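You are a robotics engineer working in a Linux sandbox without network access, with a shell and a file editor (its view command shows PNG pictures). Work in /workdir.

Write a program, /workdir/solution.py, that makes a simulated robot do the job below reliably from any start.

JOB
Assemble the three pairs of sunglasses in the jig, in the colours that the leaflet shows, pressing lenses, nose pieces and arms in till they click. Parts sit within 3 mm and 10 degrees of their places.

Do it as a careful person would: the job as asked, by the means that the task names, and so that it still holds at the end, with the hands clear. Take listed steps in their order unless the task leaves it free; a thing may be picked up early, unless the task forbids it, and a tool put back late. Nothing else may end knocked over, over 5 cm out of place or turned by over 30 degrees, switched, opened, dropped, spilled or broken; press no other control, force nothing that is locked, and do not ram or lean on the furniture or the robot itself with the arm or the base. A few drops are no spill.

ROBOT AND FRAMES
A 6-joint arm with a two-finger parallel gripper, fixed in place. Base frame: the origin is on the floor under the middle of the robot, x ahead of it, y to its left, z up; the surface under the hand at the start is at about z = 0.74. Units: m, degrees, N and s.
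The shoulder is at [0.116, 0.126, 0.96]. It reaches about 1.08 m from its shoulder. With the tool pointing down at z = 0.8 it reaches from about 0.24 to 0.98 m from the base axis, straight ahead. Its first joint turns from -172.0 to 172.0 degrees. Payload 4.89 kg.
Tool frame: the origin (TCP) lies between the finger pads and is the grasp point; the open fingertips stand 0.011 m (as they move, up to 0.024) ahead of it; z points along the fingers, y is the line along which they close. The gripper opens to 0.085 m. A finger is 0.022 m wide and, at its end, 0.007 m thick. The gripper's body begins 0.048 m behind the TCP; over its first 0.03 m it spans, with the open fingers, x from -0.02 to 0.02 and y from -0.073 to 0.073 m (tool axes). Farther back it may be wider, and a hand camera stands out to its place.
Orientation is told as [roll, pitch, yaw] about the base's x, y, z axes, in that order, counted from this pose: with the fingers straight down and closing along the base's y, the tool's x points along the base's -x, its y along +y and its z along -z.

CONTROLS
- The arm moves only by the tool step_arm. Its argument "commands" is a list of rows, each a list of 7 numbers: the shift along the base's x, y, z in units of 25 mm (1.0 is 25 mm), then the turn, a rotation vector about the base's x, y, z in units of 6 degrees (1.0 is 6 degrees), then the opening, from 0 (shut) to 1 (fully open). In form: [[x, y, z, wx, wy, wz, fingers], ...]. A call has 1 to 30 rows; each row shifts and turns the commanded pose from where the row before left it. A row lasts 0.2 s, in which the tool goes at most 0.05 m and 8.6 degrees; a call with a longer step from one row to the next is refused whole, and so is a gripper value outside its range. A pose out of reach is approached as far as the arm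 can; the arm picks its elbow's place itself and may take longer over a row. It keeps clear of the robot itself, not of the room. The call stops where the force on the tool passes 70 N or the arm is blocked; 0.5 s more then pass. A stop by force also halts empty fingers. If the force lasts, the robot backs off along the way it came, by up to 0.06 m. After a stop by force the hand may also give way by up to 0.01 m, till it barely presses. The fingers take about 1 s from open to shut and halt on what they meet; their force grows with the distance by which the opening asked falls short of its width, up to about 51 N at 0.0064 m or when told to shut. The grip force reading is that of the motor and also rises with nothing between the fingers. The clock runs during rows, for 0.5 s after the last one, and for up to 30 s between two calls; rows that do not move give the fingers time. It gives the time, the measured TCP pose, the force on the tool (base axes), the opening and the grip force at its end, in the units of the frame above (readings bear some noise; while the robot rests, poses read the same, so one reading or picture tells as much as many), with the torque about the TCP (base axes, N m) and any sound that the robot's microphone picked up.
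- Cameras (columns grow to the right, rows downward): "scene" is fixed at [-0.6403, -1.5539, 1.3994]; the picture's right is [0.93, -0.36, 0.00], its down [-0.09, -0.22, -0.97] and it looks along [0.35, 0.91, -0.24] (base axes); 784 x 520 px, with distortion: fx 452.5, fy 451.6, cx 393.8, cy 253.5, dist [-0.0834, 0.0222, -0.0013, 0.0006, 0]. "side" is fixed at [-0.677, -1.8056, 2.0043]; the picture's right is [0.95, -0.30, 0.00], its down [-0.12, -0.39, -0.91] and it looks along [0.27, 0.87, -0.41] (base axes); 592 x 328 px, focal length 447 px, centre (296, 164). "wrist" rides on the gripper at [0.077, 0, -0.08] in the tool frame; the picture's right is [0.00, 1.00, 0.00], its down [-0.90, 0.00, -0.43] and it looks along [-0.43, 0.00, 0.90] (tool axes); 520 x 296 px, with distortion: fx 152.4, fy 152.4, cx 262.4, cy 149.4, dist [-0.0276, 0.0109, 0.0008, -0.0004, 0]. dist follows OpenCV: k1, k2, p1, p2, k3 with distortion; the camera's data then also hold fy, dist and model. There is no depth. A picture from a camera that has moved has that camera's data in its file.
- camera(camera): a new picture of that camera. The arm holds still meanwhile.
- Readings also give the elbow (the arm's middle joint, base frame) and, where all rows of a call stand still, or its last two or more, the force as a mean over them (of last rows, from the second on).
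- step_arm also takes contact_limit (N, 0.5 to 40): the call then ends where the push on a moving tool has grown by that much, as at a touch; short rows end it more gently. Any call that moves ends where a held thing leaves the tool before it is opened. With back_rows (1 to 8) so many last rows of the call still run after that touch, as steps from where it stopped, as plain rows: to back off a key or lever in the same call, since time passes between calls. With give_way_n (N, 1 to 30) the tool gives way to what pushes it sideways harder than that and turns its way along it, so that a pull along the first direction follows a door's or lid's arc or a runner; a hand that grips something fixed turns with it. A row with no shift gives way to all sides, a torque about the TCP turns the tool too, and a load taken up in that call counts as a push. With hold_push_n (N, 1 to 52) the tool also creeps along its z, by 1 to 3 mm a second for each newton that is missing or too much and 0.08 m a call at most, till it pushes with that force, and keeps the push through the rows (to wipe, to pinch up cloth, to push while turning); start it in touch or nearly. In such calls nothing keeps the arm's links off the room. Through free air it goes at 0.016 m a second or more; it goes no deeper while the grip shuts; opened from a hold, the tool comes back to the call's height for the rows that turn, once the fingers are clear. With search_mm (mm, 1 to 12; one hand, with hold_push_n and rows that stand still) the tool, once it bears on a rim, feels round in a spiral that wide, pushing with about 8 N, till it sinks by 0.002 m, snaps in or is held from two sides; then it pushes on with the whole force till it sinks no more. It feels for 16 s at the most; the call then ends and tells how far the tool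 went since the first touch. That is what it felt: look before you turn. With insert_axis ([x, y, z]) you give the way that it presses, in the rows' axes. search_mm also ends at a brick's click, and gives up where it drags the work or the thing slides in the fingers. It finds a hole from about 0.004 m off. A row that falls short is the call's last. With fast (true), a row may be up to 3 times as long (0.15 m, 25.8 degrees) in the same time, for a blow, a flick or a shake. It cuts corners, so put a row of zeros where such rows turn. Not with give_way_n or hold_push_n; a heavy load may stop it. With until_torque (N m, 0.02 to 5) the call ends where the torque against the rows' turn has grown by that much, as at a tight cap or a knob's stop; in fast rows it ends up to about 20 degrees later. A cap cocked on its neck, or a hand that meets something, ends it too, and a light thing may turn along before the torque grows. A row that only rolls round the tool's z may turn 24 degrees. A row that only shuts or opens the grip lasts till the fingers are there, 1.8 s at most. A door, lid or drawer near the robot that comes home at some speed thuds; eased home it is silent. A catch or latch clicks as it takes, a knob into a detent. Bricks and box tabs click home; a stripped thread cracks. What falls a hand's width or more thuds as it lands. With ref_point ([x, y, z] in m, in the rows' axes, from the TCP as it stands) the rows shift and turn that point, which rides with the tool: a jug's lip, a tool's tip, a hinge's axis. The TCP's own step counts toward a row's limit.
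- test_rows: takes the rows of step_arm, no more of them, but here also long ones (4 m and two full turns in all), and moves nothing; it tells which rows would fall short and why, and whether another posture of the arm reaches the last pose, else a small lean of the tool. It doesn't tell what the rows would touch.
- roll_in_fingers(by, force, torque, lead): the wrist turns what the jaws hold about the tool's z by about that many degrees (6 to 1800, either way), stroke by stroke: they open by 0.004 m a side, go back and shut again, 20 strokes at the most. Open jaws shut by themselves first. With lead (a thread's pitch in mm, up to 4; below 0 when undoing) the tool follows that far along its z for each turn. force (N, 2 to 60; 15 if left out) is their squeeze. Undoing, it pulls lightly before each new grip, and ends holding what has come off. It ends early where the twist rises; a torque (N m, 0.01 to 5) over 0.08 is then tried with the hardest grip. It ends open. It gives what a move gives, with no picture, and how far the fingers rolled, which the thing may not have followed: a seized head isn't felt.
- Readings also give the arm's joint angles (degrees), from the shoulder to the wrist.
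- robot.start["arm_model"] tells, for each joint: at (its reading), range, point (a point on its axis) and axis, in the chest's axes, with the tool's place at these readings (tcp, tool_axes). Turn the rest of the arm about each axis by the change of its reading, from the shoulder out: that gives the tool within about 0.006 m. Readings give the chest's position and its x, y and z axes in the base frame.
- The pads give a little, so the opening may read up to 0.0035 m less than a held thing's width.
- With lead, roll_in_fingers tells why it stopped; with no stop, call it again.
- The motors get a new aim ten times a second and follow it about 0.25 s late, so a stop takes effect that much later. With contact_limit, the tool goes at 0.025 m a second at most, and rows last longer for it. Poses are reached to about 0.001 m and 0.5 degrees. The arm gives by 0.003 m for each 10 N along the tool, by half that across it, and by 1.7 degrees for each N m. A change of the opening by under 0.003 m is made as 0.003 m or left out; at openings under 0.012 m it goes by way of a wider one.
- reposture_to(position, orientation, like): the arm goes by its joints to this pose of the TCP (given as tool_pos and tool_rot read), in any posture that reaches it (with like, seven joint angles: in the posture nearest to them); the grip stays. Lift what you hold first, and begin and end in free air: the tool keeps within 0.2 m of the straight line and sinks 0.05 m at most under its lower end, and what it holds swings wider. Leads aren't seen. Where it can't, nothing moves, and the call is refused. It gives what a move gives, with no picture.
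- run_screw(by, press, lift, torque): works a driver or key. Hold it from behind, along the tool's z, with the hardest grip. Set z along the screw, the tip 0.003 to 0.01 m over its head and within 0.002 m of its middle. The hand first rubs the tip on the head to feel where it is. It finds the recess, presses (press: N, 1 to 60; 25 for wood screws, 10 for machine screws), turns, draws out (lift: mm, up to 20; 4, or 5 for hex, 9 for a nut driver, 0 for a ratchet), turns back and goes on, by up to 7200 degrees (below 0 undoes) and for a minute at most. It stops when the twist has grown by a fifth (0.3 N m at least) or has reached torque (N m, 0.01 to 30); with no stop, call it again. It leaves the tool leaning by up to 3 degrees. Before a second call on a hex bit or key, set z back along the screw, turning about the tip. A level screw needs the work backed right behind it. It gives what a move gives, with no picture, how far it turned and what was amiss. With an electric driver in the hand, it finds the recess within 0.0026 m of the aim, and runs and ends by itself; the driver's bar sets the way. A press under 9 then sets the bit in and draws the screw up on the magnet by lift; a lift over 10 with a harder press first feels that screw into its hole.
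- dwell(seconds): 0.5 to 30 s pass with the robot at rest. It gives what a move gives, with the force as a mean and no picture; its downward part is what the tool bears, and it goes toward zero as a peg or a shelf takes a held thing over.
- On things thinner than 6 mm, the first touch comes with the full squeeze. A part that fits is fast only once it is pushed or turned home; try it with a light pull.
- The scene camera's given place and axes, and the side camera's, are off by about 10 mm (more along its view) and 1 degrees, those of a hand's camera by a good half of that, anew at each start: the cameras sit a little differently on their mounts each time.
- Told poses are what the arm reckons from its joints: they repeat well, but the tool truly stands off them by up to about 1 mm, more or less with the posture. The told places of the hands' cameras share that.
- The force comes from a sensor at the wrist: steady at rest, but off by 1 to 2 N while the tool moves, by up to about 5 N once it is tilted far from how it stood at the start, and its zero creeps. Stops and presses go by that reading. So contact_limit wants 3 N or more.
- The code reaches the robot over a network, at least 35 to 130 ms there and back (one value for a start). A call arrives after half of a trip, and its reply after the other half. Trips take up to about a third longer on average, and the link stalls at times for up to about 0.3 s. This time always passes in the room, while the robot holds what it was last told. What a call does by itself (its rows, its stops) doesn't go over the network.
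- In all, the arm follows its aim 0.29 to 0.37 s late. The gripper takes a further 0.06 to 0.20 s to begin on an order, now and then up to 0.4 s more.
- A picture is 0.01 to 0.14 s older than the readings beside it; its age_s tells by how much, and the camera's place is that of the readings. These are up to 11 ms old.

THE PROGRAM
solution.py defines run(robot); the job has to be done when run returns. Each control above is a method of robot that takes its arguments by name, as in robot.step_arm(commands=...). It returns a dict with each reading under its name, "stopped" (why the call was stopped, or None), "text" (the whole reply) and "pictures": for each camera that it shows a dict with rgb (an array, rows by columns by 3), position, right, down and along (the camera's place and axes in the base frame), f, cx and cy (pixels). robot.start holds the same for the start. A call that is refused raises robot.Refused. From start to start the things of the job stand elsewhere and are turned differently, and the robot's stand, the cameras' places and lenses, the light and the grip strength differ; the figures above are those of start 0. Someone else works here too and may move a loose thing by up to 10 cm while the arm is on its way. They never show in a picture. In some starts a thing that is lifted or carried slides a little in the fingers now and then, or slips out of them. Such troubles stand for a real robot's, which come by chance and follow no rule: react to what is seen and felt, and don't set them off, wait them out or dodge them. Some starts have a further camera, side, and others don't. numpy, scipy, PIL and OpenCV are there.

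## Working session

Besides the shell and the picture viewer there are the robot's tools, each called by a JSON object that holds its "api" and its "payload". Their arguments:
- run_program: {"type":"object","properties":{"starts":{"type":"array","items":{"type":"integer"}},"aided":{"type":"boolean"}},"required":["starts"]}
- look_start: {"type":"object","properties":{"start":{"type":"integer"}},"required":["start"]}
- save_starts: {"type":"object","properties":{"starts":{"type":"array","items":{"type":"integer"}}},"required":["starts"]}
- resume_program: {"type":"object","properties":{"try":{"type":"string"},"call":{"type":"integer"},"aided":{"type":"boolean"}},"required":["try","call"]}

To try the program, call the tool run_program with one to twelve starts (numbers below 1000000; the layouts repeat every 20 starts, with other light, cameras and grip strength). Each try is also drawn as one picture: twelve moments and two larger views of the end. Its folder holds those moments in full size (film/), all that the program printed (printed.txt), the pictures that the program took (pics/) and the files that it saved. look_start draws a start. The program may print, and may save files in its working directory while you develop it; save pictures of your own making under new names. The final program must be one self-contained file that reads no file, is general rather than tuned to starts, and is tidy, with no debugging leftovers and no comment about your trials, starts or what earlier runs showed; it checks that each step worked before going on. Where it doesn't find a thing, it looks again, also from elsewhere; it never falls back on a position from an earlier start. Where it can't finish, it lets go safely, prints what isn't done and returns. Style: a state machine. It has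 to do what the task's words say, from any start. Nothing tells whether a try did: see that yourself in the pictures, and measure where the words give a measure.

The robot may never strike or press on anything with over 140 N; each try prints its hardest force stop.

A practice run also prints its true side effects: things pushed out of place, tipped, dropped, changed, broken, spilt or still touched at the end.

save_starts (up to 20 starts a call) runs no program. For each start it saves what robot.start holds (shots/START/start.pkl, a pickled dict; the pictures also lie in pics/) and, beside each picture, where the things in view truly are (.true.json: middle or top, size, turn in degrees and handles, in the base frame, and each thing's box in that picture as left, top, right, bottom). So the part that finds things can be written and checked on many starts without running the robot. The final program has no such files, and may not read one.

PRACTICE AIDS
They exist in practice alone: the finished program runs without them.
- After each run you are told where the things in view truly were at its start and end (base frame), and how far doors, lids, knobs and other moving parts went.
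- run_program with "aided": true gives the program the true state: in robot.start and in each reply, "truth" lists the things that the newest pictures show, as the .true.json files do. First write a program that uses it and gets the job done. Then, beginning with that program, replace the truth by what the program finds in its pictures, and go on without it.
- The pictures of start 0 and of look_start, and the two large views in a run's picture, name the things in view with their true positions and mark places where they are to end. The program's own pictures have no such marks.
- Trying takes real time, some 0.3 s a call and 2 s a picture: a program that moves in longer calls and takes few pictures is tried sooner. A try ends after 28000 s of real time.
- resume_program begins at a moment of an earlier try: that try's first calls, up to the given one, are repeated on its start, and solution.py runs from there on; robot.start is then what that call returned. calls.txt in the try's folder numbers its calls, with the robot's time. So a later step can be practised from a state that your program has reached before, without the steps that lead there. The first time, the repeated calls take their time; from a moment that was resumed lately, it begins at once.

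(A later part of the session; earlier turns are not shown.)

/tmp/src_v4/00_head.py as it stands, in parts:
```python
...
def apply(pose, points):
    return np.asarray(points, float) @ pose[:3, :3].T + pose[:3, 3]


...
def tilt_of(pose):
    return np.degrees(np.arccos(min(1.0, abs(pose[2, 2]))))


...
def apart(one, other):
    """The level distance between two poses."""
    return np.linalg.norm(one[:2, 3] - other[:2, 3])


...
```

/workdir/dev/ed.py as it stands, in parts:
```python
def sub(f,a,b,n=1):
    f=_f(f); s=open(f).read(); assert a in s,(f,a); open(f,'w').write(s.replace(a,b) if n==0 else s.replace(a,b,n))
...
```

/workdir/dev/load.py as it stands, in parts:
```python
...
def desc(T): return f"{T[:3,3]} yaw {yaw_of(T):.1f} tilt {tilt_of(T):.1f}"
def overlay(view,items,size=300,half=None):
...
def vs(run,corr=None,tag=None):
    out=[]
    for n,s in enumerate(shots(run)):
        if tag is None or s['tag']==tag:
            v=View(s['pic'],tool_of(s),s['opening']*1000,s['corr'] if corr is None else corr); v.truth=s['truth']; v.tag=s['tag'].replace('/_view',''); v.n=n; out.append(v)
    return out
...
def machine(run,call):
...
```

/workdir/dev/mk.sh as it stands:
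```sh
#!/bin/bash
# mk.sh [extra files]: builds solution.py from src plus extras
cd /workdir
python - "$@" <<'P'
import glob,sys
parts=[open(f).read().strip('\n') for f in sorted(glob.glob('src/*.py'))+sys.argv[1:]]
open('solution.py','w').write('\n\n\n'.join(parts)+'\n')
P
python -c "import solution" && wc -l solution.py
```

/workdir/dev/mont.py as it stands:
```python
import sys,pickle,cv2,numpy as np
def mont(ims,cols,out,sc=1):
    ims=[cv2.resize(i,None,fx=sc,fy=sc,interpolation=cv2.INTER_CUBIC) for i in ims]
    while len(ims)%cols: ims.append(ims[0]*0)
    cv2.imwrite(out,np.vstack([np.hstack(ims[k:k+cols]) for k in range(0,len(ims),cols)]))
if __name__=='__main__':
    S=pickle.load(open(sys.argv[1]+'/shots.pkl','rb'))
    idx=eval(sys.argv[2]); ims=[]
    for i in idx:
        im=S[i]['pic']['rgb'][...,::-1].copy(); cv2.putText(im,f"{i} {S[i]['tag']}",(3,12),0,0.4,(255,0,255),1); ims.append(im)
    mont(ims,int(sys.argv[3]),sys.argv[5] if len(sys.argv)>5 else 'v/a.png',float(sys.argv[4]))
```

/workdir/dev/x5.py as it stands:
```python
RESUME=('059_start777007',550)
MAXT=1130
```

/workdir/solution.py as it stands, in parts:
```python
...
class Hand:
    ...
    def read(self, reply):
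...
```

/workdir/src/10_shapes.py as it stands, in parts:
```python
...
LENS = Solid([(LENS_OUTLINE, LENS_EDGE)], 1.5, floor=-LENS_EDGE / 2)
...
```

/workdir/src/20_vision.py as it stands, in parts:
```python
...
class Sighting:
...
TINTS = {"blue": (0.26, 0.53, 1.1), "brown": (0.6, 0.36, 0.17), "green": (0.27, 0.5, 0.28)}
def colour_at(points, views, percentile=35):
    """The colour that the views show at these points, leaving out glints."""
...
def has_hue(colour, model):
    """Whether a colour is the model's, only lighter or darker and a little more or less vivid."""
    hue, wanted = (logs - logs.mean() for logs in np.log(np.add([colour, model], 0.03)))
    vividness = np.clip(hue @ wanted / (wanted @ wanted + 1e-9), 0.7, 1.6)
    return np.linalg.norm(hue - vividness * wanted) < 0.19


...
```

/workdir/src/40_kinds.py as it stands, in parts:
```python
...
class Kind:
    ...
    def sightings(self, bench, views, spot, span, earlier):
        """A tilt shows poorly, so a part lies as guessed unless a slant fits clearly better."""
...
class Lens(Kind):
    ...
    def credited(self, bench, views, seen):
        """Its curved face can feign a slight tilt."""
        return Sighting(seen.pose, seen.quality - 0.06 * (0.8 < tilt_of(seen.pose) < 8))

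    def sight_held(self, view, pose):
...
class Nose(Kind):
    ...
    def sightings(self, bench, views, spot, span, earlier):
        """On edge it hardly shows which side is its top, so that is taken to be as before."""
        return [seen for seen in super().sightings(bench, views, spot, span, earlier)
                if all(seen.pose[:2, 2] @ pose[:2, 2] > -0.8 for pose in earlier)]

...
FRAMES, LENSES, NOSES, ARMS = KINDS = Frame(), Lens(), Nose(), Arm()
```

```bash
cd /workdir && export OMP_NUM_THREADS=1 OPENBLAS_NUM_THREADS=1 PYTHONPATH=$PYTHONPATH:dev:. && cat > dev/t_adopt.py <<'E'
from load import *
run='061_start777007'
A=machine(run,555); b=A.bench; V=vs(run)
ims=[]
for last in (6,10,14,66,71):
    views=V[last-2:last+1]; spot=np.array([739.7,13.8,755.5])
    S=sorted(LENSES.sightings(b,views,spot,24,[]),key=lambda s:-s.quality)[:2]
    for seen in S:
        body=apply(seen.pose,LENS.body)
        shades=[colour_at(body,[v],LENSES.unlit_share)/b.grey for v in views]
        print(last,round(seen.quality,2),desc(seen.pose),shades,[has_hue(s,TINTS['green']) for s in shades])
    if last in (6,66): ims+=[overlay(v,[(LENS,S[0].pose)],300,45) for v in views]
cv2.imwrite('v/a.png',np.vstack([np.hstack(ims[:3]),np.hstack(ims[3:])]))
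E
python dev/t_adopt.py
```

```text
6 0.57 [739.91  14.19 755.51] yaw 92.1 tilt 1.2 [array([0.24, 0.38, 0.25]), array([0.23, 0.43, 0.23]), array([0.2 , 0.44, 0.22])] [np.True_, np.True_, np.True_]
6 0.55 [739.68  14.09 756.54] yaw 93.8 tilt 3.8 [array([0.25, 0.38, 0.25]), array([0.23, 0.43, 0.23]), array([0.2 , 0.43, 0.22])] [np.True_, np.True_, np.True_]
10 0.6 [739.81  13.89 755.51] yaw 91.0 tilt 1.2 [array([0.28, 0.42, 0.29]), array([0.25, 0.45, 0.25]), array([0.19, 0.42, 0.21])] [np.True_, np.True_, np.True_]
10 0.6 [739.81  13.88 755.5 ] yaw 91.1 tilt 1.0 [array([0.28, 0.42, 0.29]), array([0.25, 0.45, 0.25]), array([0.19, 0.42, 0.21])] [np.True_, np.True_, np.True_]
14 0.57 [739.66  13.72 755.52] yaw 93.1 tilt 3.5 [array([0.25, 0.39, 0.26]), array([0.25, 0.45, 0.25]), array([0.18, 0.39, 0.2 ])] [np.True_, np.True_, np.True_]
14 0.56 [739.46  13.94 755.5 ] yaw 91.4 tilt 1.0 [array([0.25, 0.39, 0.26]), array([0.25, 0.45, 0.25]), array([0.18, 0.39, 0.2 ])] [np.True_, np.True_, np.True_]
66 0.57 [739.77  13.87 755.52] yaw 93.5 tilt 3.5 [array([0.27, 0.42, 0.29]), array([0.26, 0.47, 0.26]), array([0.17, 0.38, 0.19])] [np.True_, np.True_, np.True_]
66 0.56 [739.74  14.09 755.5 ] yaw 90.5 tilt 1.0 [array([0.27, 0.42, 0.29]), array([0.26, 0.47, 0.26]), array([0.17, 0.38, 0.19])] [np.True_, np.True_, np.True_]
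71 0.57 [739.93  13.7  755.36] yaw 93.3 tilt 3.7 [array([0.27, 0.42, 0.29]), array([0.25, 0.45, 0.24]), array([0.19, 0.41, 0.21])] [np.True_, np.True_, np.True_]
71 0.56 [739.81  13.86 755.5 ] yaw 90.6 tilt 1.0 [array([0.27, 0.42, 0.29]), array([0.25, 0.45, 0.24]), array([0.19, 0.41, 0.21])] [np.True_, np.True_, np.True_]
```

View /workdir/v/a.png

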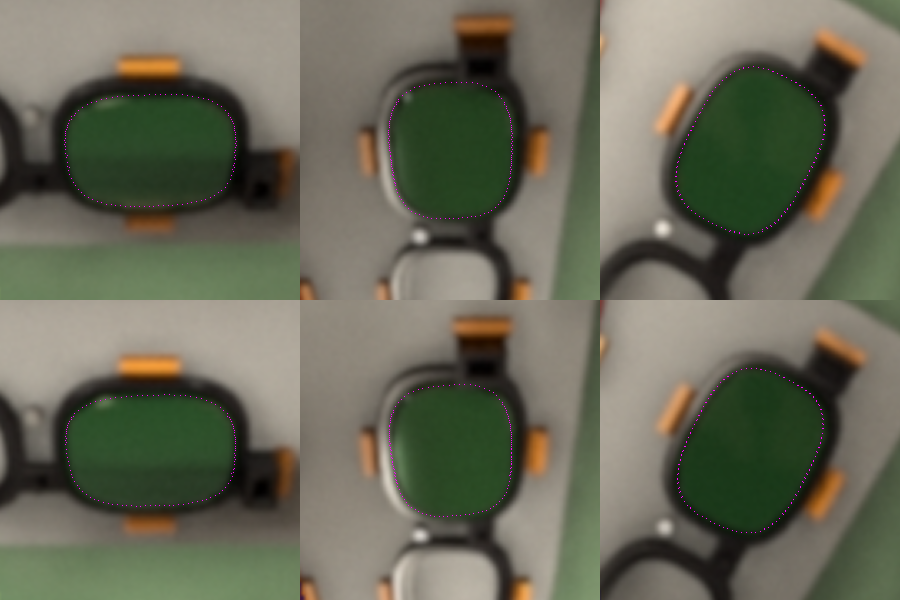

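```bash
cd /workdir && export OMP_NUM_THREADS=1 OPENBLAS_NUM_THREADS=1 PYTHONPATH=$PYTHONPATH:dev:. && grep -n -A3 "^def apart" src/00_head.py && python - <<'E'
from ed import *
sub('src/40_kinds.py','''        """Its curved face can feign a slight tilt."""
        return Sighting(seen.pose, seen.quality - 0.06 * (0.8 < tilt_of(seen.pose) < 8))
''','''        """Its curved face can feign a slight tilt, and in a rim its edge shows poorly."""
        slight = 0.8 < tilt_of(seen.pose) < 8
        in_rim = any(apart(seen.pose, bench.jig @ nest @ seat) < 2.5
                     for nest in NESTS for seat in self.seats)
        return Sighting(seen.pose, seen.quality - 0.06 * slight + 0.08 * in_rim)
''')
E
dev/mk.sh dev/dbg.py dev/x5.py
```

```text
84:def apart(one, other):
85-    """The level distance between two poses."""
86-    return np.linalg.norm(one[:2, 3] - other[:2, 3])
87-
2313 solution.py
```

{"api": "resume_program", "payload": {"try": "059_start777007", "call": 550}}

```text
start 777007: the program ran to its end; ended at 1131 s after 176 calls; force stops 0; side effects: none; picture: runs/062_start777007/film.png
truly, at the start (base frame, m): black frame middle [0.877, -0.033, 0.747], turned -101.0 degrees; red frame middle [0.571, 0.501, 0.747], turned -176.0 degrees; white frame middle [0.834, 0.217, 0.747], turned -9.0 degrees; green lens middle [0.596, -0.21, 0.749], turned -91.0 degrees; green lens middle [0.649, -0.293, 0.763], turned -102.0 degrees; brown lens middle [0.572, -0.282, 0.763], turned -106.0 degrees; brown lens middle [0.713, -0.215, 0.758], turned -89.0 degrees; blue lens middle [0.65, -0.222, 0.763], turned -90.0 degrees; blue lens middle [0.735, -0.288, 0.763], turned -90.0 degrees; nose piece middle [0.644, 0.143, 0.745],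 turned 55.0 degrees; nose piece middle [0.558, 0.246, 0.745], turned -16.0 degrees; nose piece middle [0.755, 0.32, 0.745], turned 56.0 degrees; black arm middle [0.71, -0.411, 0.814], turned 0.0 degrees; black arm middle [0.59, -0.411, 0.814], turned 0.0 degrees; red arm middle [0.55, -0.411, 0.814], turned 0.0 degrees; red arm middle [0.67, -0.411, 0.814], turned 0.0 degrees
truly, at the end (base frame, m): black frame middle [0.74, -0.019, 0.757], turned -90.0 degrees; red frame middle [0.655, -0.02, 0.757], turned -90.0 degrees; white frame middle [0.57, -0.02, 0.757], turned -89.0 degrees; green lens middle [0.74, -0.054, 0.755], turned -90.0 degrees; green lens middle [0.74, 0.015, 0.754], turned -89.0 degrees; brown lens middle [0.656, 0.014, 0.754], turned -88.0 degrees; brown lens middle [0.713, -0.215, 0.758], turned -89.0 degrees; blue lens middle [0.57, -0.054, 0.754], turned -87.0 degrees; blue lens middle [0.569, 0.014, 0.754], turned -90.0 degrees; black arm middle [0.71, -0.411, 0.814], turned 0.0 degrees; black arm middle [0.59, -0.411, 0.814], turned 0.0 degrees; red arm middle [0.55, -0.411, 0.814], turned 0.0 degrees; red arm middle [0.67, -0.411, 0.814], turned 0.0 degrees; white arm middle [0.63, -0.411, 0.814], turned 0.0 degrees; white arm middle [0.75, -0.411, 0.814], turned 0.0 degrees; sunglasses leaflet middle [1.032, -0.108, 0.873], turned -90.0 degrees
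```

```bash
cd /workdir && cat runs/062_start777007/log.txt | cut -c1-200 | head -90
```

```text
[888s c550] inspect green lens of pair 3
[895s c555] choose green lens of pair 3
[895s c555] search green lens of pair 3
   look #3 lens [740.5  13.5 740. ] 130 
      green [1.9 4.1 2.1] q0.80 [739.9  13.6 755.5] y92.0 t1.0 
   look #6 lens [739.9  13.6 755.5] 24 
      green [1.9 4.1 2.1] q0.71 [739.8  13.8 755.5] y93.9 t3.5 
   look #7 lens [675.5  19.5 740. ] 130
   look #8 lens [845.5  19.5 740. ] 130
   look #9 lens [ 675.5 -160.5  740. ] 130 
      blue [ 2.6  5.3 11.1] q0.86 [ 650.4 -223.6  763.3] y90.8 t0.0  
      brown [5.6 3.2 0.9] q0.80 [ 713.4 -216.   756.4] y-82.5 t34.0  
      green [3.6 6.2 3.6] q0.76 [ 595.9 -210.9  749.3] y85.6 t0.0 
   look #12 lens [ 650.4 -223.6  763.3] 24 
      blue [2.4 4.3 8.2] q0.82 [ 650.2 -223.   763.3] y90.4 t0.0 
   look #15 lens [ 713.4 -216.   756.4] 24 
      brown [4.6 2.6 0.6] q0.77 [ 713.2 -215.4  757.4] y92.9 t23.1 
   look #18 lens [ 595.9 -210.9  749.3] 24 
      green [2.3 3.9 2.3] q0.72 [ 596.  -209.9  749.3] y88.9 t0.0 
[959s c604] choose green lens of pair 3
[959s c604] locate green lens of pair 3
   look #21 lens [739.8  13.8 755.5] 24 
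      green [1.9 4.1 2.1] q0.69 [740.5  13.7 755.5] y91.9 t3.5 
[971s c613] adopt green lens of pair 3
[975s c615] review green lens of pair 3
   lies #22 [-0.1  0.1] 1.6 
[976s c617] press green lens of pair 3
   feel True [740.5  13.1 780.9] y-0.0 t0.0 [ 0.3 -0.4  1.1] miss [-0.  -0.4  3.4]
   !! heard: snap [740.3  13.  775.7] y-0.0 t0.6 [ 0.9  1.2 25.8] 35.7
   push (42, 5, (3, 6, 0, -3, -6, -10, 10)) None [740.5  12.9 779.1] y-0.0 t0.2 peak [-2.   0.4 27.2] miss [ 0.  -0.6  1.6] 
   !! stopped in row 3: the held thing left the tool; the commanded pose is now the measured one [740.4  13.7 794.2] y-0.0 t0.2 [-0.3 -0.7  0.5] 22.1
[997s c632] check green lens of pair 3
[997s c632] choose green lens of pair 3
[997s c632] locate blue lens of pair 1
   look #25 lens [ 650.2 -223.   763.3] 24 
      blue [2.4 4.3 8.2] q0.80 [ 650.2 -223.2  763.3] y90.2 t0.0 
[1009s c641] plan blue lens of pair 1
   grip [ 0.  -0.  18.6] y180.0 t0.0 38.0 45.0 0.0 True False take [ 650.2 -223.2  781.9] y-89.8 t0.0
[1009s c641] pick blue lens of pair 1
   fit pick lens #26 q0.83 [ 650.4 -223.   763.3] y90.1 t0.0 d[0.2 0.1 0. ] r[ 0.   0.  -0.1] 
   feel False [ 650.  -223.6  782.9] y-89.7 t0.1 [0.6 0.7 1.5] miss [  79.5 -169.1    5.4]
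   grip 34.0 -> 38.0 19.7N [ 650.  -223.6  783. ] y-89.7 t0.1 [0.5 0.9 1.3]
[1021s c648] gauge blue lens of pair 1
[1021s c648] align blue lens of pair 1
   fit sight_held arm #27 q0.83 [570.2 -54.5 767.5] y-179.9 t90.0 d[-0.   0.5  0. ] r[-0. -0.  0.] 
   fit sight_held arm #27 q0.88 [570.3 -54.5 767.5] y177.4 t90.0 d[ 0.1  0.5 -0. ] r[-0.1  0.  -2.7] 
   fit align frame #27 q0.83 [571.4 -20.1 750. ] y-90.1 t0.0 d[0.9 0.4 0. ] r[ 0.  0. -0.] 
[1023s c651] set_in blue lens of pair 1
   feel True [570.9 -55.5 778.2] y-89.7 t0.1 [-0.3  0.1  0.3] miss [-0.4 -0.3  4.9]
   feel True [570.8 -55.5 778.4] y-89.7 t0.1 [0.  0.  0.8] miss [-0.5 -0.3  5.1]
   feel True [571.6 -55.4 778.4] y-89.7 t0.1 [-0.6  0.   0.5] miss [ 0.3 -0.2  5.1]
[1036s c661] review blue lens of pair 1
   lies #28 [-1.5  1.1] 2.5 
[1037s c663] press blue lens of pair 1
   feel True [570.9 -54.  780.8] y-0.2 t0.2 [0.1 0.2 1.5] miss [-0.5  0.1  2.6]
   !! heard: snap [571.1 -53.9 778.8] y-2.4 t0.4 [-3.3  0.9 37.2] 22.8
   push (36, 5, (3, 6, 0, -3, -6, -10, 10)) None [571.1 -54.1 779.4] y0.0 t0.2 peak [-4.1 -0.4 38.7] miss [-0.3 -0.1  1.2] 
[1058s c678] check blue lens of pair 1
[1058s c678] choose blue lens of pair 1
[1058s c678] locate green lens of pair 3
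   look #31 lens [ 596.  -209.9  749.3] 24 
      green [2.3 3.9 2.3] q0.74 [ 596.1 -210.1  749.3] y88.7 t0.0 
[1070s c687] plan green lens of pair 3
   grip [-0.   0.  20.3] y-90.0 t0.0 50.0 57.0 18.0 False True take [ 596.1 -210.1  769.6] y-1.3 t0.0
[1070s c687] pick green lens of pair 3
   fit pick lens #32 q0.64 [ 596.1 -209.8  749.3] y88.2 t0.0 d[0.  0.3 0. ] r[ 0.   0.  -0.5] 
   feel True [ 595.9 -210.6  767.9] y-1.8 t0.0 [-0.8  0.7  1.4] miss [-144.6 -156.1   -9.6]
   grip 46.0 -> 49.9 20.2N [ 596.4 -210.9  769.6] y-1.8 t0.2 [-0.7 -0.8  5.2]
[1083s c694] gauge green lens of pair 3
[1083s c694] set_aside green lens of pair 3
   feel True [ 649.8 -225.4  783.5] y-0.4 t0.3 [-0.1  0.1  1.1] miss [ -91.  -170.9    9.6]
[1092s c699] choose green lens of pair 3
[1092s c699] locate green lens of pair 3
   look #35 lens [ 649.8 -224.5  763.3] 24 
      green [2.3 3.9 2.3] q0.77 [ 650.  -225.2  763.3] y89.4 t0.0 
[1105s c708] plan green lens of pair 3
   grip [ 0.  -0.  18.6] y180.0 t0.0 38.0 45.0 0.0 True False take [ 650.  -225.2  781.9] y-90.6 t0.0
[1105s c708] pick green lens of pair 3
   fit pick lens #36 q0.69 [ 650.  -225.5  763.3] y89.5 t0.0 d[-0.  -0.3  0. ] r[0.  0.  0.1] 
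   feel False [ 650.1 -226.4  782.6] y-90.5 t0.2 [-0.4  0.2  1.1] miss [ -90.5 -171.9    5.1]
   grip 34.0 -> 38.0 19.7N [ 650.  -226.4  782.7] y-90.5 t0.2 [-0.7  0.4  1. ]
[1119s c715] gauge green lens of pair 3
[1119s c715] align green lens of pair 3
   fit sight_held arm #37 q0.55 [740.5 -55.4 768.3] y-180.0 t89.9 d[-0.  -0.5  0. ] r[-0.  0.  0.] 
   fit sight_held arm #37 q0.74 [740.8 -55.1 768.3] y-179.8 t89.9 d[ 0.3 -0.2  0. ] r[ 2.6 -0.   0.2] 
   fit align frame #37 q0.78 [740.3 -19.9 750. ] y-90.2 t0.0 d[-0.3  0.6  0. ] r[ 0.   0.  -0.2] 
[1122s c718] set_in green lens of pair 3
   feel True [739.5 -54.4 778.4] y-90.0 t0.4 [-0.6 -0.3  1.9] miss [-0.7 -0.1  5.4]
   feel True [740.5 -54.6 778.5] y-90.0 t0.4 [-0.4  0.4  1.8] miss [ 0.3 -0.3  5.5]
```

```bash
cd /workdir && export OMP_NUM_THREADS=1 OPENBLAS_NUM_THREADS=1 PYTHONPATH=$PYTHONPATH:dev:. && dev/mk.sh && awk 'length>100' solution.py; python -m pyflakes solution.py 2>&1 | head; python - <<'E'
import re,collections,ast
s=open('solution.py').read(); t=ast.parse(s)
names=set()
for n in ast.walk(t):
    if isinstance(n,(ast.FunctionDef,ast.ClassDef)): names.add(n.name)
    elif isinstance(n,ast.Name) and isinstance(n.ctx,ast.Store): names.add(n.id)
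    elif isinstance(n,ast.alias): names.add(n.asname or n.name)
    elif isinstance(n,ast.Attribute) and isinstance(n.ctx,ast.Store): names.add(n.attr)
c=collections.Counter(re.findall(r'\w+',s))
print('used once:',[n for n in names if c[n]<2])
print(re.findall(r'.*(?:open\(|pickle|truth|/workdir).*',s))
E
cp solution.py /tmp/solution_clean_v3.py; rm -rf /tmp/src_v5; cp -r src /tmp/src_v5; df -h . | tail -1
```

```text
2189 solution.py
python3.13: No module named pyflakes
used once: ['__str__']
[]
/dev/vda        252G   20G   62G  24% /
```

{"api": "run_program", "payload": {"starts": [300,301,302,303,304,305,306,307,308,309,310,318]}}

```text
start 300: the program ran to its end; ended at 1366 s after 885 calls; force stops 0; side effects: none; picture: runs/063_start300/film.png
truly, at the start (base frame, m): black frame middle [0.517, 0.097, 0.747], turned -91.0 degrees; red frame middle [0.656, 0.114, 0.747], turned 25.0 degrees; white frame middle [0.851, 0.084, 0.747], turned 99.0 degrees; green lens middle [0.647, -0.308, 0.749], turned -90.0 degrees; green lens middle [0.702, -0.392, 0.763], turned -93.0 degrees; brown lens middle [0.616, -0.396, 0.763], turned -97.0 degrees; brown lens middle [0.785, -0.322, 0.763], turned -90.0 degrees; blue lens middle [0.708, -0.315, 0.763], turned -98.0 degrees; blue lens middle [0.789, -0.388, 0.763], turned -88.0 degrees; nose piece middle [0.629, 0.316, 0.745], turned 172.0 degrees; nose piece middle [0.61, 0.367, 0.745], turned -48.0 degrees; nose piece middle [0.862, -0.021, 0.745], turned 60.0 degrees; black arm middle [0.76, -0.511, 0.814], turned 0.0 degrees; black arm middle [0.64, -0.511, 0.814], turned 0.0 degrees; red arm middle [0.6, -0.511, 0.814], turned 0.0 degrees; red arm middle [0.72, -0.511, 0.814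], turned 0.0 degrees
truly, at the end (base frame, m): black frame middle [0.789, -0.121, 0.757], turned -90.0 degrees; red frame middle [0.704, -0.121, 0.757], turned -90.0 degrees; white frame middle [0.62, -0.121, 0.757], turned -90.0 degrees; green lens middle [0.79, -0.155, 0.754], turned -90.0 degrees; green lens middle [0.789, -0.087, 0.754], turned -88.0 degrees; brown lens middle [0.704, -0.087, 0.754], turned -89.0 degrees; brown lens middle [0.705, -0.155, 0.754], turned -88.0 degrees; blue lens middle [0.62, -0.087, 0.754], turned -89.0 degrees; blue lens middle [0.62, -0.155, 0.754], turned -89.0 degrees; nose piece middle [0.622, -0.121, 0.76], turned -89.0 degrees; nose piece middle [0.707, -0.121, 0.76], turned -89.0 degrees; nose piece middle [0.792, -0.121, 0.76], turned -89.0 degrees; black arm middle [0.79, -0.188, 0.823], turned -89.0 degrees; black arm middle [0.789, -0.054, 0.823], turned -89.0 degrees; red arm middle [0.704, -0.054, 0.823], turned -89.0 degrees; red arm middle [0.705, -0.188, 0.823], turned -90.0 degrees
All three pairs are assembled.

start 301: the program ran to its end; ended at 1370 s after 888 calls; force stops 1, the hardest at 70 N; side effects: none; picture: runs/063_start301/film.png
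truly, at the start (base frame, m): black frame middle [0.696, 0.134, 0.747], turned -93.0 degrees; red frame middle [0.588, 0.257, 0.747], turned 52.0 degrees; white frame middle [0.924, 0.1, 0.747], turned 21.0 degrees; green lens middle [0.665, -0.273, 0.763], turned -90.0 degrees; green lens middle [0.75, -0.338, 0.763], turned -90.0 degrees; brown lens middle [0.658, -0.349, 0.763], turned -89.0 degrees; brown lens middle [0.83, -0.26, 0.762], turned -91.0 degrees; blue lens middle [0.75, -0.273, 0.763], turned -90.0 degrees; blue lens middle [0.835, -0.344, 0.763], turned -96.0 degrees; nose piece middle [0.577, 0.113, 0.745], turned 56.0 degrees; black arm middle [0.81, -0.461, 0.814], turned 0.0 degrees; black arm middle [0.69, -0.461, 0.814], turned 0.0 degrees; red arm middle [0.65, -0.461, 0.814], turned 0.0 degrees; red arm middle [0.77, -0.461, 0.814], turned 0.0 degrees; white arm middle [0.73, -0.461, 0.814], turned 0.0 degrees; white arm middle [0.85, -0.461, 0.814], turned 0.0 degrees
truly, at the end (base frame, m): black frame middle [0.839, -0.071, 0.757], turned -90.0 degrees; red frame middle [0.754, -0.071, 0.757], turned -90.0 degrees; white frame middle [0.67, -0.07, 0.757], turned -89.0 degrees; green lens middle [0.839, -0.037, 0.754], turned -89.0 degrees; green lens middle [0.84, -0.105, 0.754], turned -91.0 degrees; brown lens middle [0.754, -0.105, 0.754], turned -88.0 degrees; brown lens middle [0.754, -0.037, 0.754], turned -91.0 degrees; blue lens middle [0.671, -0.104, 0.754], turned -89.0 degrees; blue lens middle [0.669, -0.036, 0.754], turned -88.0 degrees; nose piece middle [0.673, -0.07, 0.76], turned -88.0 degrees; nose piece middle [0.842, -0.071, 0.76], turned -90.0 degrees; nose piece middle [0.757, -0.07, 0.76], turned -93.0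 degrees; black arm middle [0.84, -0.138, 0.823], turned -90.0 degrees; black arm middle [0.839, -0.004, 0.823], turned -89.0 degrees; red arm middle [0.754, -0.004, 0.823], turned -89.0 degrees; red arm middle [0.754, -0.138, 0.823], turned -90.0 degrees
All three pairs are assembled.

start 302: the program ran to its end; ended at 1397 s after 890 calls; force stops 1, the hardest at 70 N; side effects: none; picture: runs/063_start302/film.png
truly, at the start (base frame, m): black frame middle [0.628, 0.308, 0.747], turned 70.0 degrees; red frame middle [0.541, 0.155, 0.747], turned -34.0 degrees; white frame middle [0.984, 0.244, 0.747], turned -95.0 degrees; green lens middle [0.609, -0.26, 0.762], turned -94.0 degrees; green lens middle [0.7, -0.337, 0.763], turned -90.0 degrees; brown lens middle [0.615, -0.327, 0.763], turned -85.0 degrees; brown lens middle [0.783, -0.26, 0.763], turned -86.0 degrees; blue lens middle [0.691, -0.264, 0.763], turned -98.0 degrees; blue lens middle [0.781, -0.34, 0.763], turned -93.0 degrees; nose piece middle [0.549, 0.062, 0.745], turned 158.0 degrees; nose piece middle [0.644, 0.138, 0.745], turned -162.0 degrees; nose piece middle [0.829, 0.073, 0.745], turned 83.0 degrees; black arm middle [0.76, -0.461, 0.814], turned 0.0 degrees; black arm middle [0.64, -0.461, 0.814], turned 0.0 degrees; red arm middle [0.6, -0.461, 0.814], turned 0.0 degrees; red arm middle [0.72, -0.461, 0.814], turned 0.0 degrees
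truly, at the end (base frame, m): black frame middle [0.79, -0.07, 0.757], turned -90.0 degrees; red frame middle [0.705, -0.07, 0.757], turned -90.0 degrees; white frame middle [0.62, -0.071, 0.757], turned -89.0 degrees; green lens middle [0.79, -0.104, 0.754], turned -90.0 degrees; green lens middle [0.79, -0.036, 0.754], turned -89.0 degrees; brown lens middle [0.705, -0.036, 0.754], turned -89.0 degrees; brown lens middle [0.704, -0.104, 0.754], turned -90.0 degrees; blue lens middle [0.621, -0.105, 0.754], turned -89.0 degrees; blue lens middle [0.619, -0.037, 0.754], turned -89.0 degrees; nose piece middle [0.623, -0.071, 0.76], turned -88.0 degrees; nose piece middle [0.707, -0.07, 0.76], turned -90.0 degrees; nose piece middle [0.793, -0.07, 0.76], turned -91.0 degrees; black arm middle [0.79, -0.137, 0.823], turned -90.0 degrees; black arm middle [0.79, -0.003, 0.823], turned -90.0 degrees; red arm middle [0.705, -0.003, 0.823], turned -89.0 degrees; red arm middle [0.704, -0.136, 0.823], turned -90.0 degrees
All three pairs are assembled.

start 303: the program ran to its end; ended at 1392 s after 886 calls; force stops 2, the hardest at 70 N; side effects: none; picture: runs/063_start303/film.png
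truly, at the start (base frame, m): black frame middle [0.442, 0.058, 0.747], turned 83.0 degrees; red frame middle [0.472, 0.329, 0.747], turned -111.0 degrees; white frame middle [0.668, 0.241, 0.747], turned -104.0 degrees; green lens middle [0.517, -0.263, 0.763], turned -93.0 degrees; green lens middle [0.626, -0.346, 0.757], turned -85.0 degrees; brown lens middle [0.52, -0.342, 0.763], turned -79.0 degrees; brown lens middle [0.681, -0.26, 0.763], turned -86.0 degrees; blue lens middle [0.603, -0.269, 0.763], turned -82.0 degrees; blue lens middle [0.685, -0.338, 0.763], turned -90.0 degrees; nose piece middle [0.73, 0.044, 0.745], turned -27.0 degrees; nose piece middle [0.541, 0.162, 0.745], turned -157.0 degrees; nose piece middle [0.599, 0.08, 0.745], turned 55.0 degrees; black arm middle [0.66, -0.461, 0.814], turned 0.0 degrees; black arm middle [0.54, -0.461, 0.814], turned 0.0 degrees; red arm middle [0.5, -0.461, 0.814], turned 0.0 degrees; red arm middle [0.62, -0.461, 0.814], turned 0.0 degrees
truly, at the end (base frame, m): black frame middle [0.69, -0.071, 0.757], turned -90.0 degrees; red frame middle [0.605, -0.07, 0.757], turned -90.0 degrees; white frame middle [0.52, -0.071, 0.757], turned -90.0 degrees; green lens middle [0.69, -0.037, 0.754], turned -90.0 degrees; green lens middle [0.69, -0.105, 0.754], turned -90.0 degrees; brown lens middle [0.605, -0.036, 0.754], turned -91.0 degrees; brown lens middle [0.604, -0.104, 0.754], turned -89.0 degrees; blue lens middle [0.519, -0.105, 0.754], turned -89.0 degrees; blue lens middle [0.52, -0.037, 0.754], turned -91.0 degrees; nose piece middle [0.692, -0.071, 0.76], turned -90.0 degrees; nose piece middle [0.522, -0.071, 0.76], turned -90.0 degrees; nose piece middle [0.607, -0.07, 0.76], turned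 -89.0 degrees; black arm middle [0.69, -0.137, 0.823], turned -91.0 degrees; black arm middle [0.689, -0.004, 0.823], turned -89.0 degrees; red arm middle [0.605, -0.004, 0.823], turned -90.0 degrees; red arm middle [0.604, -0.137, 0.823], turned -90.0 degrees
All three pairs are assembled.

start 304: the program ran to its end; ended at 1388 s after 844 calls; force stops 0; side effects: none; picture: runs/063_start304/film.png
truly, at the start (base frame, m): black frame middle [0.597, 0.203, 0.747], turned -89.0 degrees; red frame middle [0.503, 0.426, 0.747], turned -90.0 degrees; white frame middle [0.677, 0.093, 0.747], turned -87.0 degrees; green lens middle [0.544, -0.268, 0.756], turned -95.0 degrees; green lens middle [0.6, -0.337, 0.763], turned -90.0 degrees; brown lens middle [0.512, -0.337, 0.763], turned -83.0 degrees; brown lens middle [0.69, -0.265, 0.763], turned -92.0 degrees; blue lens middle [0.603, -0.264, 0.763], turned -83.0 degrees; blue lens middle [0.69, -0.344, 0.763], turned -86.0 degrees; nose piece middle [0.411, -0.047, 0.745], turned -59.0 degrees; nose piece middle [0.412, 0.282, 0.745], turned -100.0 degrees; nose piece middle [0.493, 0.228, 0.745], turned 33.0 degrees; black arm middle [0.66, -0.461, 0.814], turned 0.0 degrees; black arm middle [0.54, -0.461, 0.814], turned 0.0 degrees; red arm middle [0.5, -0.461, 0.814], turned 0.0 degrees; red arm middle [0.62, -0.461, 0.814], turned 0.0 degrees
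truly, at the end (base frame, m): black frame middle [0.69, -0.07, 0.757], turned -91.0 degrees; red frame middle [0.605, -0.071, 0.757], turned -90.0 degrees; white frame middle [0.521, -0.071, 0.757], turned -90.0 degrees; green lens middle [0.69, -0.104, 0.754], turned -93.0 degrees; green lens middle [0.69, -0.036, 0.754], turned -89.0 degrees; brown lens middle [0.605, -0.105, 0.754], turned -90.0 degrees; brown lens middle [0.605, -0.037, 0.754], turned -88.0 degrees; blue lens middle [0.521, -0.037, 0.754], turned -89.0 degrees; blue lens middle [0.521, -0.105, 0.754], turned -89.0 degrees; nose piece middle [0.608, -0.071, 0.76], turned -90.0 degrees; nose piece middle [0.523, -0.071, 0.76], turned -90.0 degrees; nose piece middle [0.693, -0.07, 0.76], turned -91.0 degrees; black arm middle [0.689, -0.137, 0.823], turned -90.0 degrees; black arm middle [0.691, -0.003, 0.823], turned -90.0 degrees; red arm middle [0.605, -0.004, 0.823], turned -90.0 degrees; red arm middle [0.605, -0.137, 0.823], turned -90.0 degrees
All three pairs are assembled.

start 305: the program ran to its end; ended at 1475 s after 916 calls; force stops 0; side effects: none; picture: runs/063_start305/film.png
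truly, at the start (base frame, m): black frame middle [0.683, 0.015, 0.747], turned 19.0 degrees; red frame middle [0.518, 0.094, 0.747], turned -84.0 degrees; white frame middle [0.663, 0.339, 0.747], turned -137.0 degrees; green lens middle [0.612, -0.321, 0.763], turned -92.0 degrees; green lens middle [0.705, -0.395, 0.763], turned -86.0 degrees; brown lens middle [0.647, -0.395, 0.749], turned -98.0 degrees; brown lens middle [0.792, -0.311, 0.762], turned -82.0 degrees; blue lens middle [0.696, -0.314, 0.763], turned -87.0 degrees; blue lens middle [0.781, -0.392, 0.763], turned -98.0 degrees; black arm middle [0.76, -0.511, 0.814], turned 0.0 degrees; black arm middle [0.64, -0.511, 0.814], turned 0.0 degrees; red arm middle [0.6, -0.511, 0.814], turned 0.0 degrees; red arm middle [0.72, -0.511, 0.814], turned 0.0 degrees; white arm middle [0.68, -0.511, 0.814], turned 0.0 degrees; white arm middle [0.8, -0.511, 0.814], turned 0.0 degrees
truly, at the end (base frame, m): black frame middle [0.79, -0.121, 0.757], turned -90.0 degrees; red frame middle [0.705, -0.121, 0.757], turned -89.0 degrees; white frame middle [0.62, -0.121, 0.757], turned -90.0 degrees; green lens middle [0.79, -0.087, 0.754], turned -89.0 degrees; green lens middle [0.79, -0.155, 0.754], turned -89.0 degrees; brown lens middle [0.705, -0.087, 0.754], turned -89.0 degrees; brown lens middle [0.706, -0.155, 0.754], turned -89.0 degrees; blue lens middle [0.62, -0.155, 0.754], turned -90.0 degrees; blue lens middle [0.62, -0.087, 0.754], turned -90.0 degrees; nose piece middle [0.708, -0.121, 0.76], turned -89.0 degrees; nose piece middle [0.623, -0.121, 0.76], turned -89.0 degrees; nose piece middle [0.793, -0.121, 0.76], turned -90.0 degrees; black arm middle [0.79, -0.188, 0.823], turned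 -89.0 degrees; black arm middle [0.79, -0.054, 0.823], turned -90.0 degrees; red arm middle [0.704, -0.054, 0.823], turned -90.0 degrees; red arm middle [0.706, -0.188, 0.823], turned -89.0 degrees
nose piece of pair 2: it slipped out of the fingers
All three pairs are assembled.

start 306: the program ran to its end; ended at 1538 s after 997 calls; force stops 1, the hardest at 70 N; side effects: none; picture: runs/063_start306/film.png
truly, at the start (base frame, m): black frame middle [0.655, 0.101, 0.747], turned -124.0 degrees; red frame middle [0.511, 0.16, 0.747], turned 112.0 degrees; white frame middle [0.719, 0.293, 0.747], turned 77.0 degrees; green lens middle [0.543, -0.314, 0.756], turned -85.0 degrees; green lens middle [0.607, -0.399, 0.763], turned -100.0 degrees; brown lens middle [0.515, -0.388, 0.763], turned -90.0 degrees; brown lens middle [0.685, -0.313, 0.763], turned -98.0 degrees; blue lens middle [0.6, -0.323, 0.763], turned -90.0 degrees; blue lens middle [0.686, -0.391, 0.763], turned -87.0 degrees; nose piece middle [0.561, 0.358, 0.745], turned 18.0 degrees; nose piece middle [0.65, 0.263, 0.745], turned -170.0 degrees; nose piece middle [0.581, 0.268, 0.745], turned 55.0 degrees; black arm middle [0.66, -0.511, 0.814], turned 0.0 degrees; black arm middle [0.54, -0.511, 0.814], turned 0.0 degrees; red arm middle [0.5, -0.511, 0.814], turned 0.0 degrees; red arm middle [0.62, -0.511, 0.814], turned 0.0 degrees
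truly, at the end (base frame, m): black frame middle [0.69, -0.12, 0.757], turned -91.0 degrees; red frame middle [0.605, -0.12, 0.757], turned -91.0 degrees; white frame middle [0.52, -0.121, 0.757], turned -91.0 degrees; green lens middle [0.691, -0.086, 0.754], turned -91.0 degrees; green lens middle [0.689, -0.154, 0.754], turned -93.0 degrees; brown lens middle [0.605, -0.086, 0.754], turned -92.0 degrees; brown lens middle [0.605, -0.154, 0.754], turned -91.0 degrees; blue lens middle [0.519, -0.155, 0.754], turned -90.0 degrees; blue lens middle [0.52, -0.087, 0.754], turned -89.0 degrees; nose piece middle [0.608, -0.121, 0.76], turned -89.0 degrees; nose piece middle [0.523, -0.121, 0.76], turned -90.0 degrees; nose piece middle [0.693, -0.12, 0.76], turned -91.0 degrees; black arm middle [0.689, -0.187, 0.823], turned -90.0 degrees; black arm middle [0.691, -0.053, 0.823], turned -91.0 degrees; red arm middle [0.606, -0.054, 0.823], turned -89.0 degrees; red arm middle [0.604, -0.187, 0.823], turned -91.0 degrees
green lens of pair 3: it is no longer where it was
All three pairs are assembled.

start 307: the program ran to its end; ended at 1443 s after 959 calls; force stops 1, the hardest at 70 N; side effects: none; picture: runs/063_start307/film.png
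truly, at the start (base frame, m): black frame middle [0.877, -0.033, 0.747], turned -101.0 degrees; red frame middle [0.571, 0.501, 0.747], turned -176.0 degrees; white frame middle [0.834, 0.217, 0.747], turned -9.0 degrees; green lens middle [0.596, -0.21, 0.749], turned -91.0 degrees; green lens middle [0.649, -0.293, 0.763], turned -102.0 degrees; brown lens middle [0.572, -0.282, 0.763], turned -106.0 degrees; brown lens middle [0.713, -0.215, 0.758], turned -89.0 degrees; blue lens middle [0.65, -0.222, 0.763], turned -90.0 degrees; blue lens middle [0.735, -0.288, 0.763], turned -90.0 degrees; nose piece middle [0.644, 0.143, 0.745], turned 55.0 degrees; nose piece middle [0.558, 0.246, 0.745], turned -16.0 degrees; nose piece middle [0.755, 0.32, 0.745], turned 56.0 degrees; black arm middle [0.71, -0.411, 0.814], turned 0.0 degrees; black arm middle [0.59, -0.411, 0.814], turned 0.0 degrees; red arm middle [0.55, -0.411, 0.814], turned 0.0 degrees; red arm middle [0.67, -0.411, 0.814], turned 0.0 degrees
truly, at the end (base frame, m): black frame middle [0.74, -0.021, 0.757], turned -90.0 degrees; red frame middle [0.655, -0.021, 0.757], turned -90.0 degrees; white frame middle [0.57, -0.021, 0.757], turned -90.0 degrees; green lens middle [0.74, 0.013, 0.754], turned -88.0 degrees; green lens middle [0.74, -0.055, 0.754], turned -89.0 degrees; brown lens middle [0.655, 0.013, 0.754], turned -89.0 degrees; brown lens middle [0.655, -0.055, 0.754], turned -92.0 degrees; blue lens middle [0.57, 0.013, 0.754], turned -88.0 degrees; blue lens middle [0.57, -0.055, 0.754], turned -90.0 degrees; nose piece middle [0.743, -0.021, 0.76], turned -90.0 degrees; nose piece middle [0.658, -0.021, 0.76], turned -91.0 degrees; nose piece middle [0.573, -0.021, 0.76], turned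 -88.0 degrees; black arm middle [0.74, -0.087, 0.823], turned -90.0 degrees; black arm middle [0.739, 0.046, 0.823], turned -89.0 degrees; red arm middle [0.655, 0.046, 0.823], turned -89.0 degrees; red arm middle [0.655, -0.087, 0.823], turned -90.0 degrees
All three pairs are assembled.

start 308: the program ran to its end; ended at 1496 s after 955 calls; force stops 0; side effects: none; picture: runs/063_start308/film.png
truly, at the start (base frame, m): black frame middle [0.496, 0.307, 0.747], turned 87.0 degrees; red frame middle [0.438, 0.006, 0.747], turned 66.0 degrees; white frame middle [0.739, 0.17, 0.747], turned -171.0 degrees; green lens middle [0.515, -0.223, 0.763], turned -90.0 degrees; green lens middle [0.62, -0.298, 0.758], turned -93.0 degrees; brown lens middle [0.507, -0.299, 0.763], turned -90.0 degrees; brown lens middle [0.685, -0.223, 0.763], turned -90.0 degrees; blue lens middle [0.572, -0.217, 0.757], turned -81.0 degrees; blue lens middle [0.695, -0.297, 0.762], turned -97.0 degrees; nose piece middle [0.755, 0.309, 0.745], turned -171.0 degrees; nose piece middle [0.608, 0.165, 0.745], turned -176.0 degrees; black arm middle [0.66, -0.411, 0.814], turned 0.0 degrees; black arm middle [0.54, -0.411, 0.814], turned 0.0 degrees; red arm middle [0.5, -0.411, 0.814], turned 0.0 degrees; red arm middle [0.62, -0.411, 0.814], turned 0.0 degrees; white arm middle [0.58, -0.411, 0.814], turned 0.0 degrees
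truly, at the end (base frame, m): black frame middle [0.69, -0.021, 0.757], turned -90.0 degrees; red frame middle [0.605, -0.021, 0.757], turned -90.0 degrees; white frame middle [0.52, -0.02, 0.757], turned -91.0 degrees; green lens middle [0.69, 0.013, 0.754], turned -90.0 degrees; green lens middle [0.69, -0.055, 0.754], turned -90.0 degrees; brown lens middle [0.605, -0.055, 0.754], turned -90.0 degrees; brown lens middle [0.605, 0.013, 0.754], turned -90.0 degrees; blue lens middle [0.521, 0.014, 0.754], turned -91.0 degrees; blue lens middle [0.52, -0.054, 0.754], turned -92.0 degrees; nose piece middle [0.523, -0.02, 0.76], turned -90.0 degrees; nose piece middle [0.693, -0.021, 0.76], turned -89.0 degrees; nose piece middle [0.608, -0.021, 0.76], turned -90.0 degrees; black arm middle [0.69, -0.087, 0.823], turned -90.0 degrees; black arm middle [0.69, 0.046, 0.823], turned -90.0 degrees; red arm middle [0.605, 0.046, 0.823], turned -90.0 degrees; red arm middle [0.605, -0.087, 0.823], turned -90.0 degrees
All three pairs are assembled.

start 309: the program ran to its end; ended at 1338 s after 919 calls; force stops 2, the hardest at 70 N; side effects: none; picture: runs/063_start309/film.png
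truly, at the start (base frame, m): black frame middle [0.583, -0.102, 0.747], turned -106.0 degrees; red frame middle [0.757, 0.082, 0.747], turned -71.0 degrees; white frame middle [0.704, 0.303, 0.747], turned -169.0 degrees; green lens middle [0.666, -0.315, 0.763], turned -100.0 degrees; green lens middle [0.75, -0.388, 0.763], turned -90.0 degrees; brown lens middle [0.671, -0.392, 0.763], turned -84.0 degrees; brown lens middle [0.835, -0.323, 0.763], turned -90.0 degrees; blue lens middle [0.75, -0.323, 0.763], turned -90.0 degrees; blue lens middle [0.835, -0.388, 0.763], turned -90.0 degrees; nose piece middle [0.662, 0.015, 0.745], turned 64.0 degrees; nose piece middle [0.621, 0.155, 0.745], turned 158.0 degrees; nose piece middle [0.79, 0.241, 0.745], turned -77.0 degrees; black arm middle [0.81, -0.511, 0.814], turned 0.0 degrees; black arm middle [0.69, -0.511, 0.814], turned 0.0 degrees; red arm middle [0.65, -0.511, 0.814], turned 0.0 degrees; red arm middle [0.77, -0.511, 0.814], turned 0.0 degrees
truly, at the end (base frame, m): black frame middle [0.839, -0.12, 0.757], turned -90.0 degrees; red frame middle [0.756, -0.121, 0.757], turned -90.0 degrees; white frame middle [0.67, -0.121, 0.757], turned -90.0 degrees; green lens middle [0.839, -0.154, 0.754], turned -90.0 degrees; green lens middle [0.839, -0.086, 0.754], turned -89.0 degrees; brown lens middle [0.755, -0.087, 0.754], turned -88.0 degrees; brown lens middle [0.756, -0.155, 0.754], turned -89.0 degrees; blue lens middle [0.67, -0.155, 0.754], turned -89.0 degrees; blue lens middle [0.67, -0.087, 0.754], turned -88.0 degrees; nose piece middle [0.673, -0.121, 0.76], turned -88.0 degrees; nose piece middle [0.842, -0.12, 0.76], turned -88.0 degrees; nose piece middle [0.758, -0.121, 0.76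], turned -90.0 degrees; black arm middle [0.839, -0.186, 0.823], turned -90.0 degrees; black arm middle [0.839, -0.053, 0.823], turned -89.0 degrees; red arm middle [0.755, -0.054, 0.823], turned -89.0 degrees; red arm middle [0.756, -0.188, 0.823], turned -90.0 degrees
All three pairs are assembled.

start 310: the program ran to its end; ended at 1526 s after 955 calls; force stops 0; side effects: none; picture: runs/063_start310/film.png
truly, at the start (base frame, m): black frame middle [0.77, 0.223, 0.747], turned -179.0 degrees; red frame middle [0.54, 0.039, 0.747], turned -150.0 degrees; white frame middle [0.714, 0.069, 0.747], turned 175.0 degrees; green lens middle [0.557, -0.364, 0.763], turned -84.0 degrees; green lens middle [0.654, -0.443, 0.763], turned -89.0 degrees; brown lens middle [0.595, -0.449, 0.749], turned -98.0 degrees; brown lens middle [0.735, -0.373, 0.763], turned -90.0 degrees; blue lens middle [0.649, -0.374, 0.763], turned -95.0 degrees; blue lens middle [0.735, -0.438, 0.763], turned -90.0 degrees; nose piece middle [0.612, 0.213, 0.745], turned -114.0 degrees; nose piece middle [0.462, 0.211, 0.745], turned -8.0 degrees; nose piece middle [0.515, 0.146, 0.745], turned 45.0 degrees; black arm middle [0.71, -0.561, 0.814], turned 0.0 degrees; black arm middle [0.59, -0.561, 0.814], turned 0.0 degrees; red arm middle [0.55, -0.561, 0.814], turned 0.0 degrees; red arm middle [0.67, -0.561, 0.814], turned 0.0 degrees
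truly, at the end (base frame, m): black frame middle [0.74, -0.171, 0.757], turned -89.0 degrees; red frame middle [0.655, -0.171, 0.757], turned -90.0 degrees; white frame middle [0.57, -0.171, 0.757], turned -90.0 degrees; green lens middle [0.74, -0.205, 0.754], turned -89.0 degrees; green lens middle [0.74, -0.137, 0.754], turned -89.0 degrees; brown lens middle [0.655, -0.137, 0.754], turned -90.0 degrees; brown lens middle [0.655, -0.205, 0.754], turned -89.0 degrees; blue lens middle [0.57, -0.205, 0.754], turned -89.0 degrees; blue lens middle [0.57, -0.137, 0.754], turned -90.0 degrees; nose piece middle [0.573, -0.171, 0.76], turned -90.0 degrees; nose piece middle [0.658, -0.171, 0.76], turned -90.0 degrees; nose piece middle [0.743, -0.171, 0.76], turned -89.0 degrees; black arm middle [0.741, -0.238, 0.823], turned -89.0 degrees; black arm middle [0.74, -0.104, 0.823], turned -89.0 degrees; red arm middle [0.655, -0.104, 0.823], turned -90.0 degrees; red arm middle [0.655, -0.238, 0.823], turned -90.0 degrees
All three pairs are assembled.

start 318: the program ran to its end; ended at 1525 s after 969 calls; force stops 0; side effects: none; picture: runs/063_start318/film.png
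truly, at the start (base frame, m): black frame middle [0.617, 0.235, 0.747], turned -77.0 degrees; red frame middle [0.474, 0.212, 0.747], turned -35.0 degrees; white frame middle [0.745, 0.114, 0.747], turned -172.0 degrees; green lens middle [0.515, -0.223, 0.763], turned -90.0 degrees; green lens middle [0.6, -0.288, 0.763], turned -90.0 degrees; brown lens middle [0.511, -0.291, 0.763], turned -85.0 degrees; brown lens middle [0.685, -0.223, 0.763], turned -90.0 degrees; blue lens middle [0.574, -0.21, 0.757], turned -97.0 degrees; blue lens middle [0.685, -0.288, 0.763], turned -90.0 degrees; nose piece middle [0.513, 0.402, 0.745], turned 42.0 degrees; nose piece middle [0.469, -0.008, 0.745], turned 4.0 degrees; nose piece middle [0.655, 0.392, 0.745], turned 72.0 degrees; black arm middle [0.66, -0.411, 0.814], turned 0.0 degrees; black arm middle [0.54, -0.411, 0.814], turned 0.0 degrees; red arm middle [0.5, -0.411, 0.814], turned 0.0 degrees; red arm middle [0.62, -0.411, 0.814], turned 0.0 degrees
truly, at the end (base frame, m): black frame middle [0.689, -0.021, 0.757], turned -90.0 degrees; red frame middle [0.605, -0.021, 0.757], turned -90.0 degrees; white frame middle [0.52, -0.021, 0.757], turned -90.0 degrees; green lens middle [0.689, -0.055, 0.754], turned -90.0 degrees; green lens middle [0.689, 0.013, 0.754], turned -89.0 degrees; brown lens middle [0.605, -0.055, 0.754], turned -88.0 degrees; brown lens middle [0.605, 0.013, 0.754], turned -90.0 degrees; blue lens middle [0.519, -0.055, 0.754], turned -90.0 degrees; blue lens middle [0.52, 0.013, 0.754], turned -91.0 degrees; nose piece middle [0.692, -0.021, 0.76], turned -89.0 degrees; nose piece middle [0.522, -0.021, 0.76], turned -91.0 degrees; nose piece middle [0.608, -0.021, 0.76], turned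 -88.0 degrees; black arm middle [0.689, -0.088, 0.823], turned -90.0 degrees; black arm middle [0.689, 0.046, 0.823], turned -90.0 degrees; red arm middle [0.605, 0.046, 0.823], turned -90.0 degrees; red arm middle [0.605, -0.088, 0.823], turned -89.0 degrees
nose piece of pair 3: it is no longer where it was
nose piece of pair 1: the fingers missed it
nose piece of pair 1: it is no longer where it was
All three pairs are assembled.
```

```bash
cd /workdir && export OMP_NUM_THREADS=1 OPENBLAS_NUM_THREADS=1 PYTHONPATH=$PYTHONPATH:dev:. && cat dev/ends.py && python dev/ends.py '059*' && cp v/a.png v/b.png && python dev/ends.py '063*'
```

```text
import sys,glob,cv2,numpy as np
ims=[]
for g in sys.argv[1:]:
  for r in sorted(glob.glob('runs/'+g)):
    p=sorted(glob.glob(r+'/pics/*_wrist.png'),key=lambda s:int(s.split('/')[-1].split('_')[0]))
    import os
    k=-3 if os.path.exists(r+'/log.txt') else -2
    row=[cv2.imread(f)[20:270,130:390] for f in p[k:][:2]]
    im=cv2.resize(np.hstack(row),None,fx=1.25,fy=1.25,interpolation=cv2.INTER_CUBIC); cv2.putText(im,r[5:],(3,14),0,0.5,(0,255,255),1); ims.append(im)
while len(ims)%2: ims.append(ims[0]*0)
cv2.imwrite('v/a.png',np.vstack([np.hstack(ims[i:i+2]) for i in range(0,len(ims),2)]))
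```

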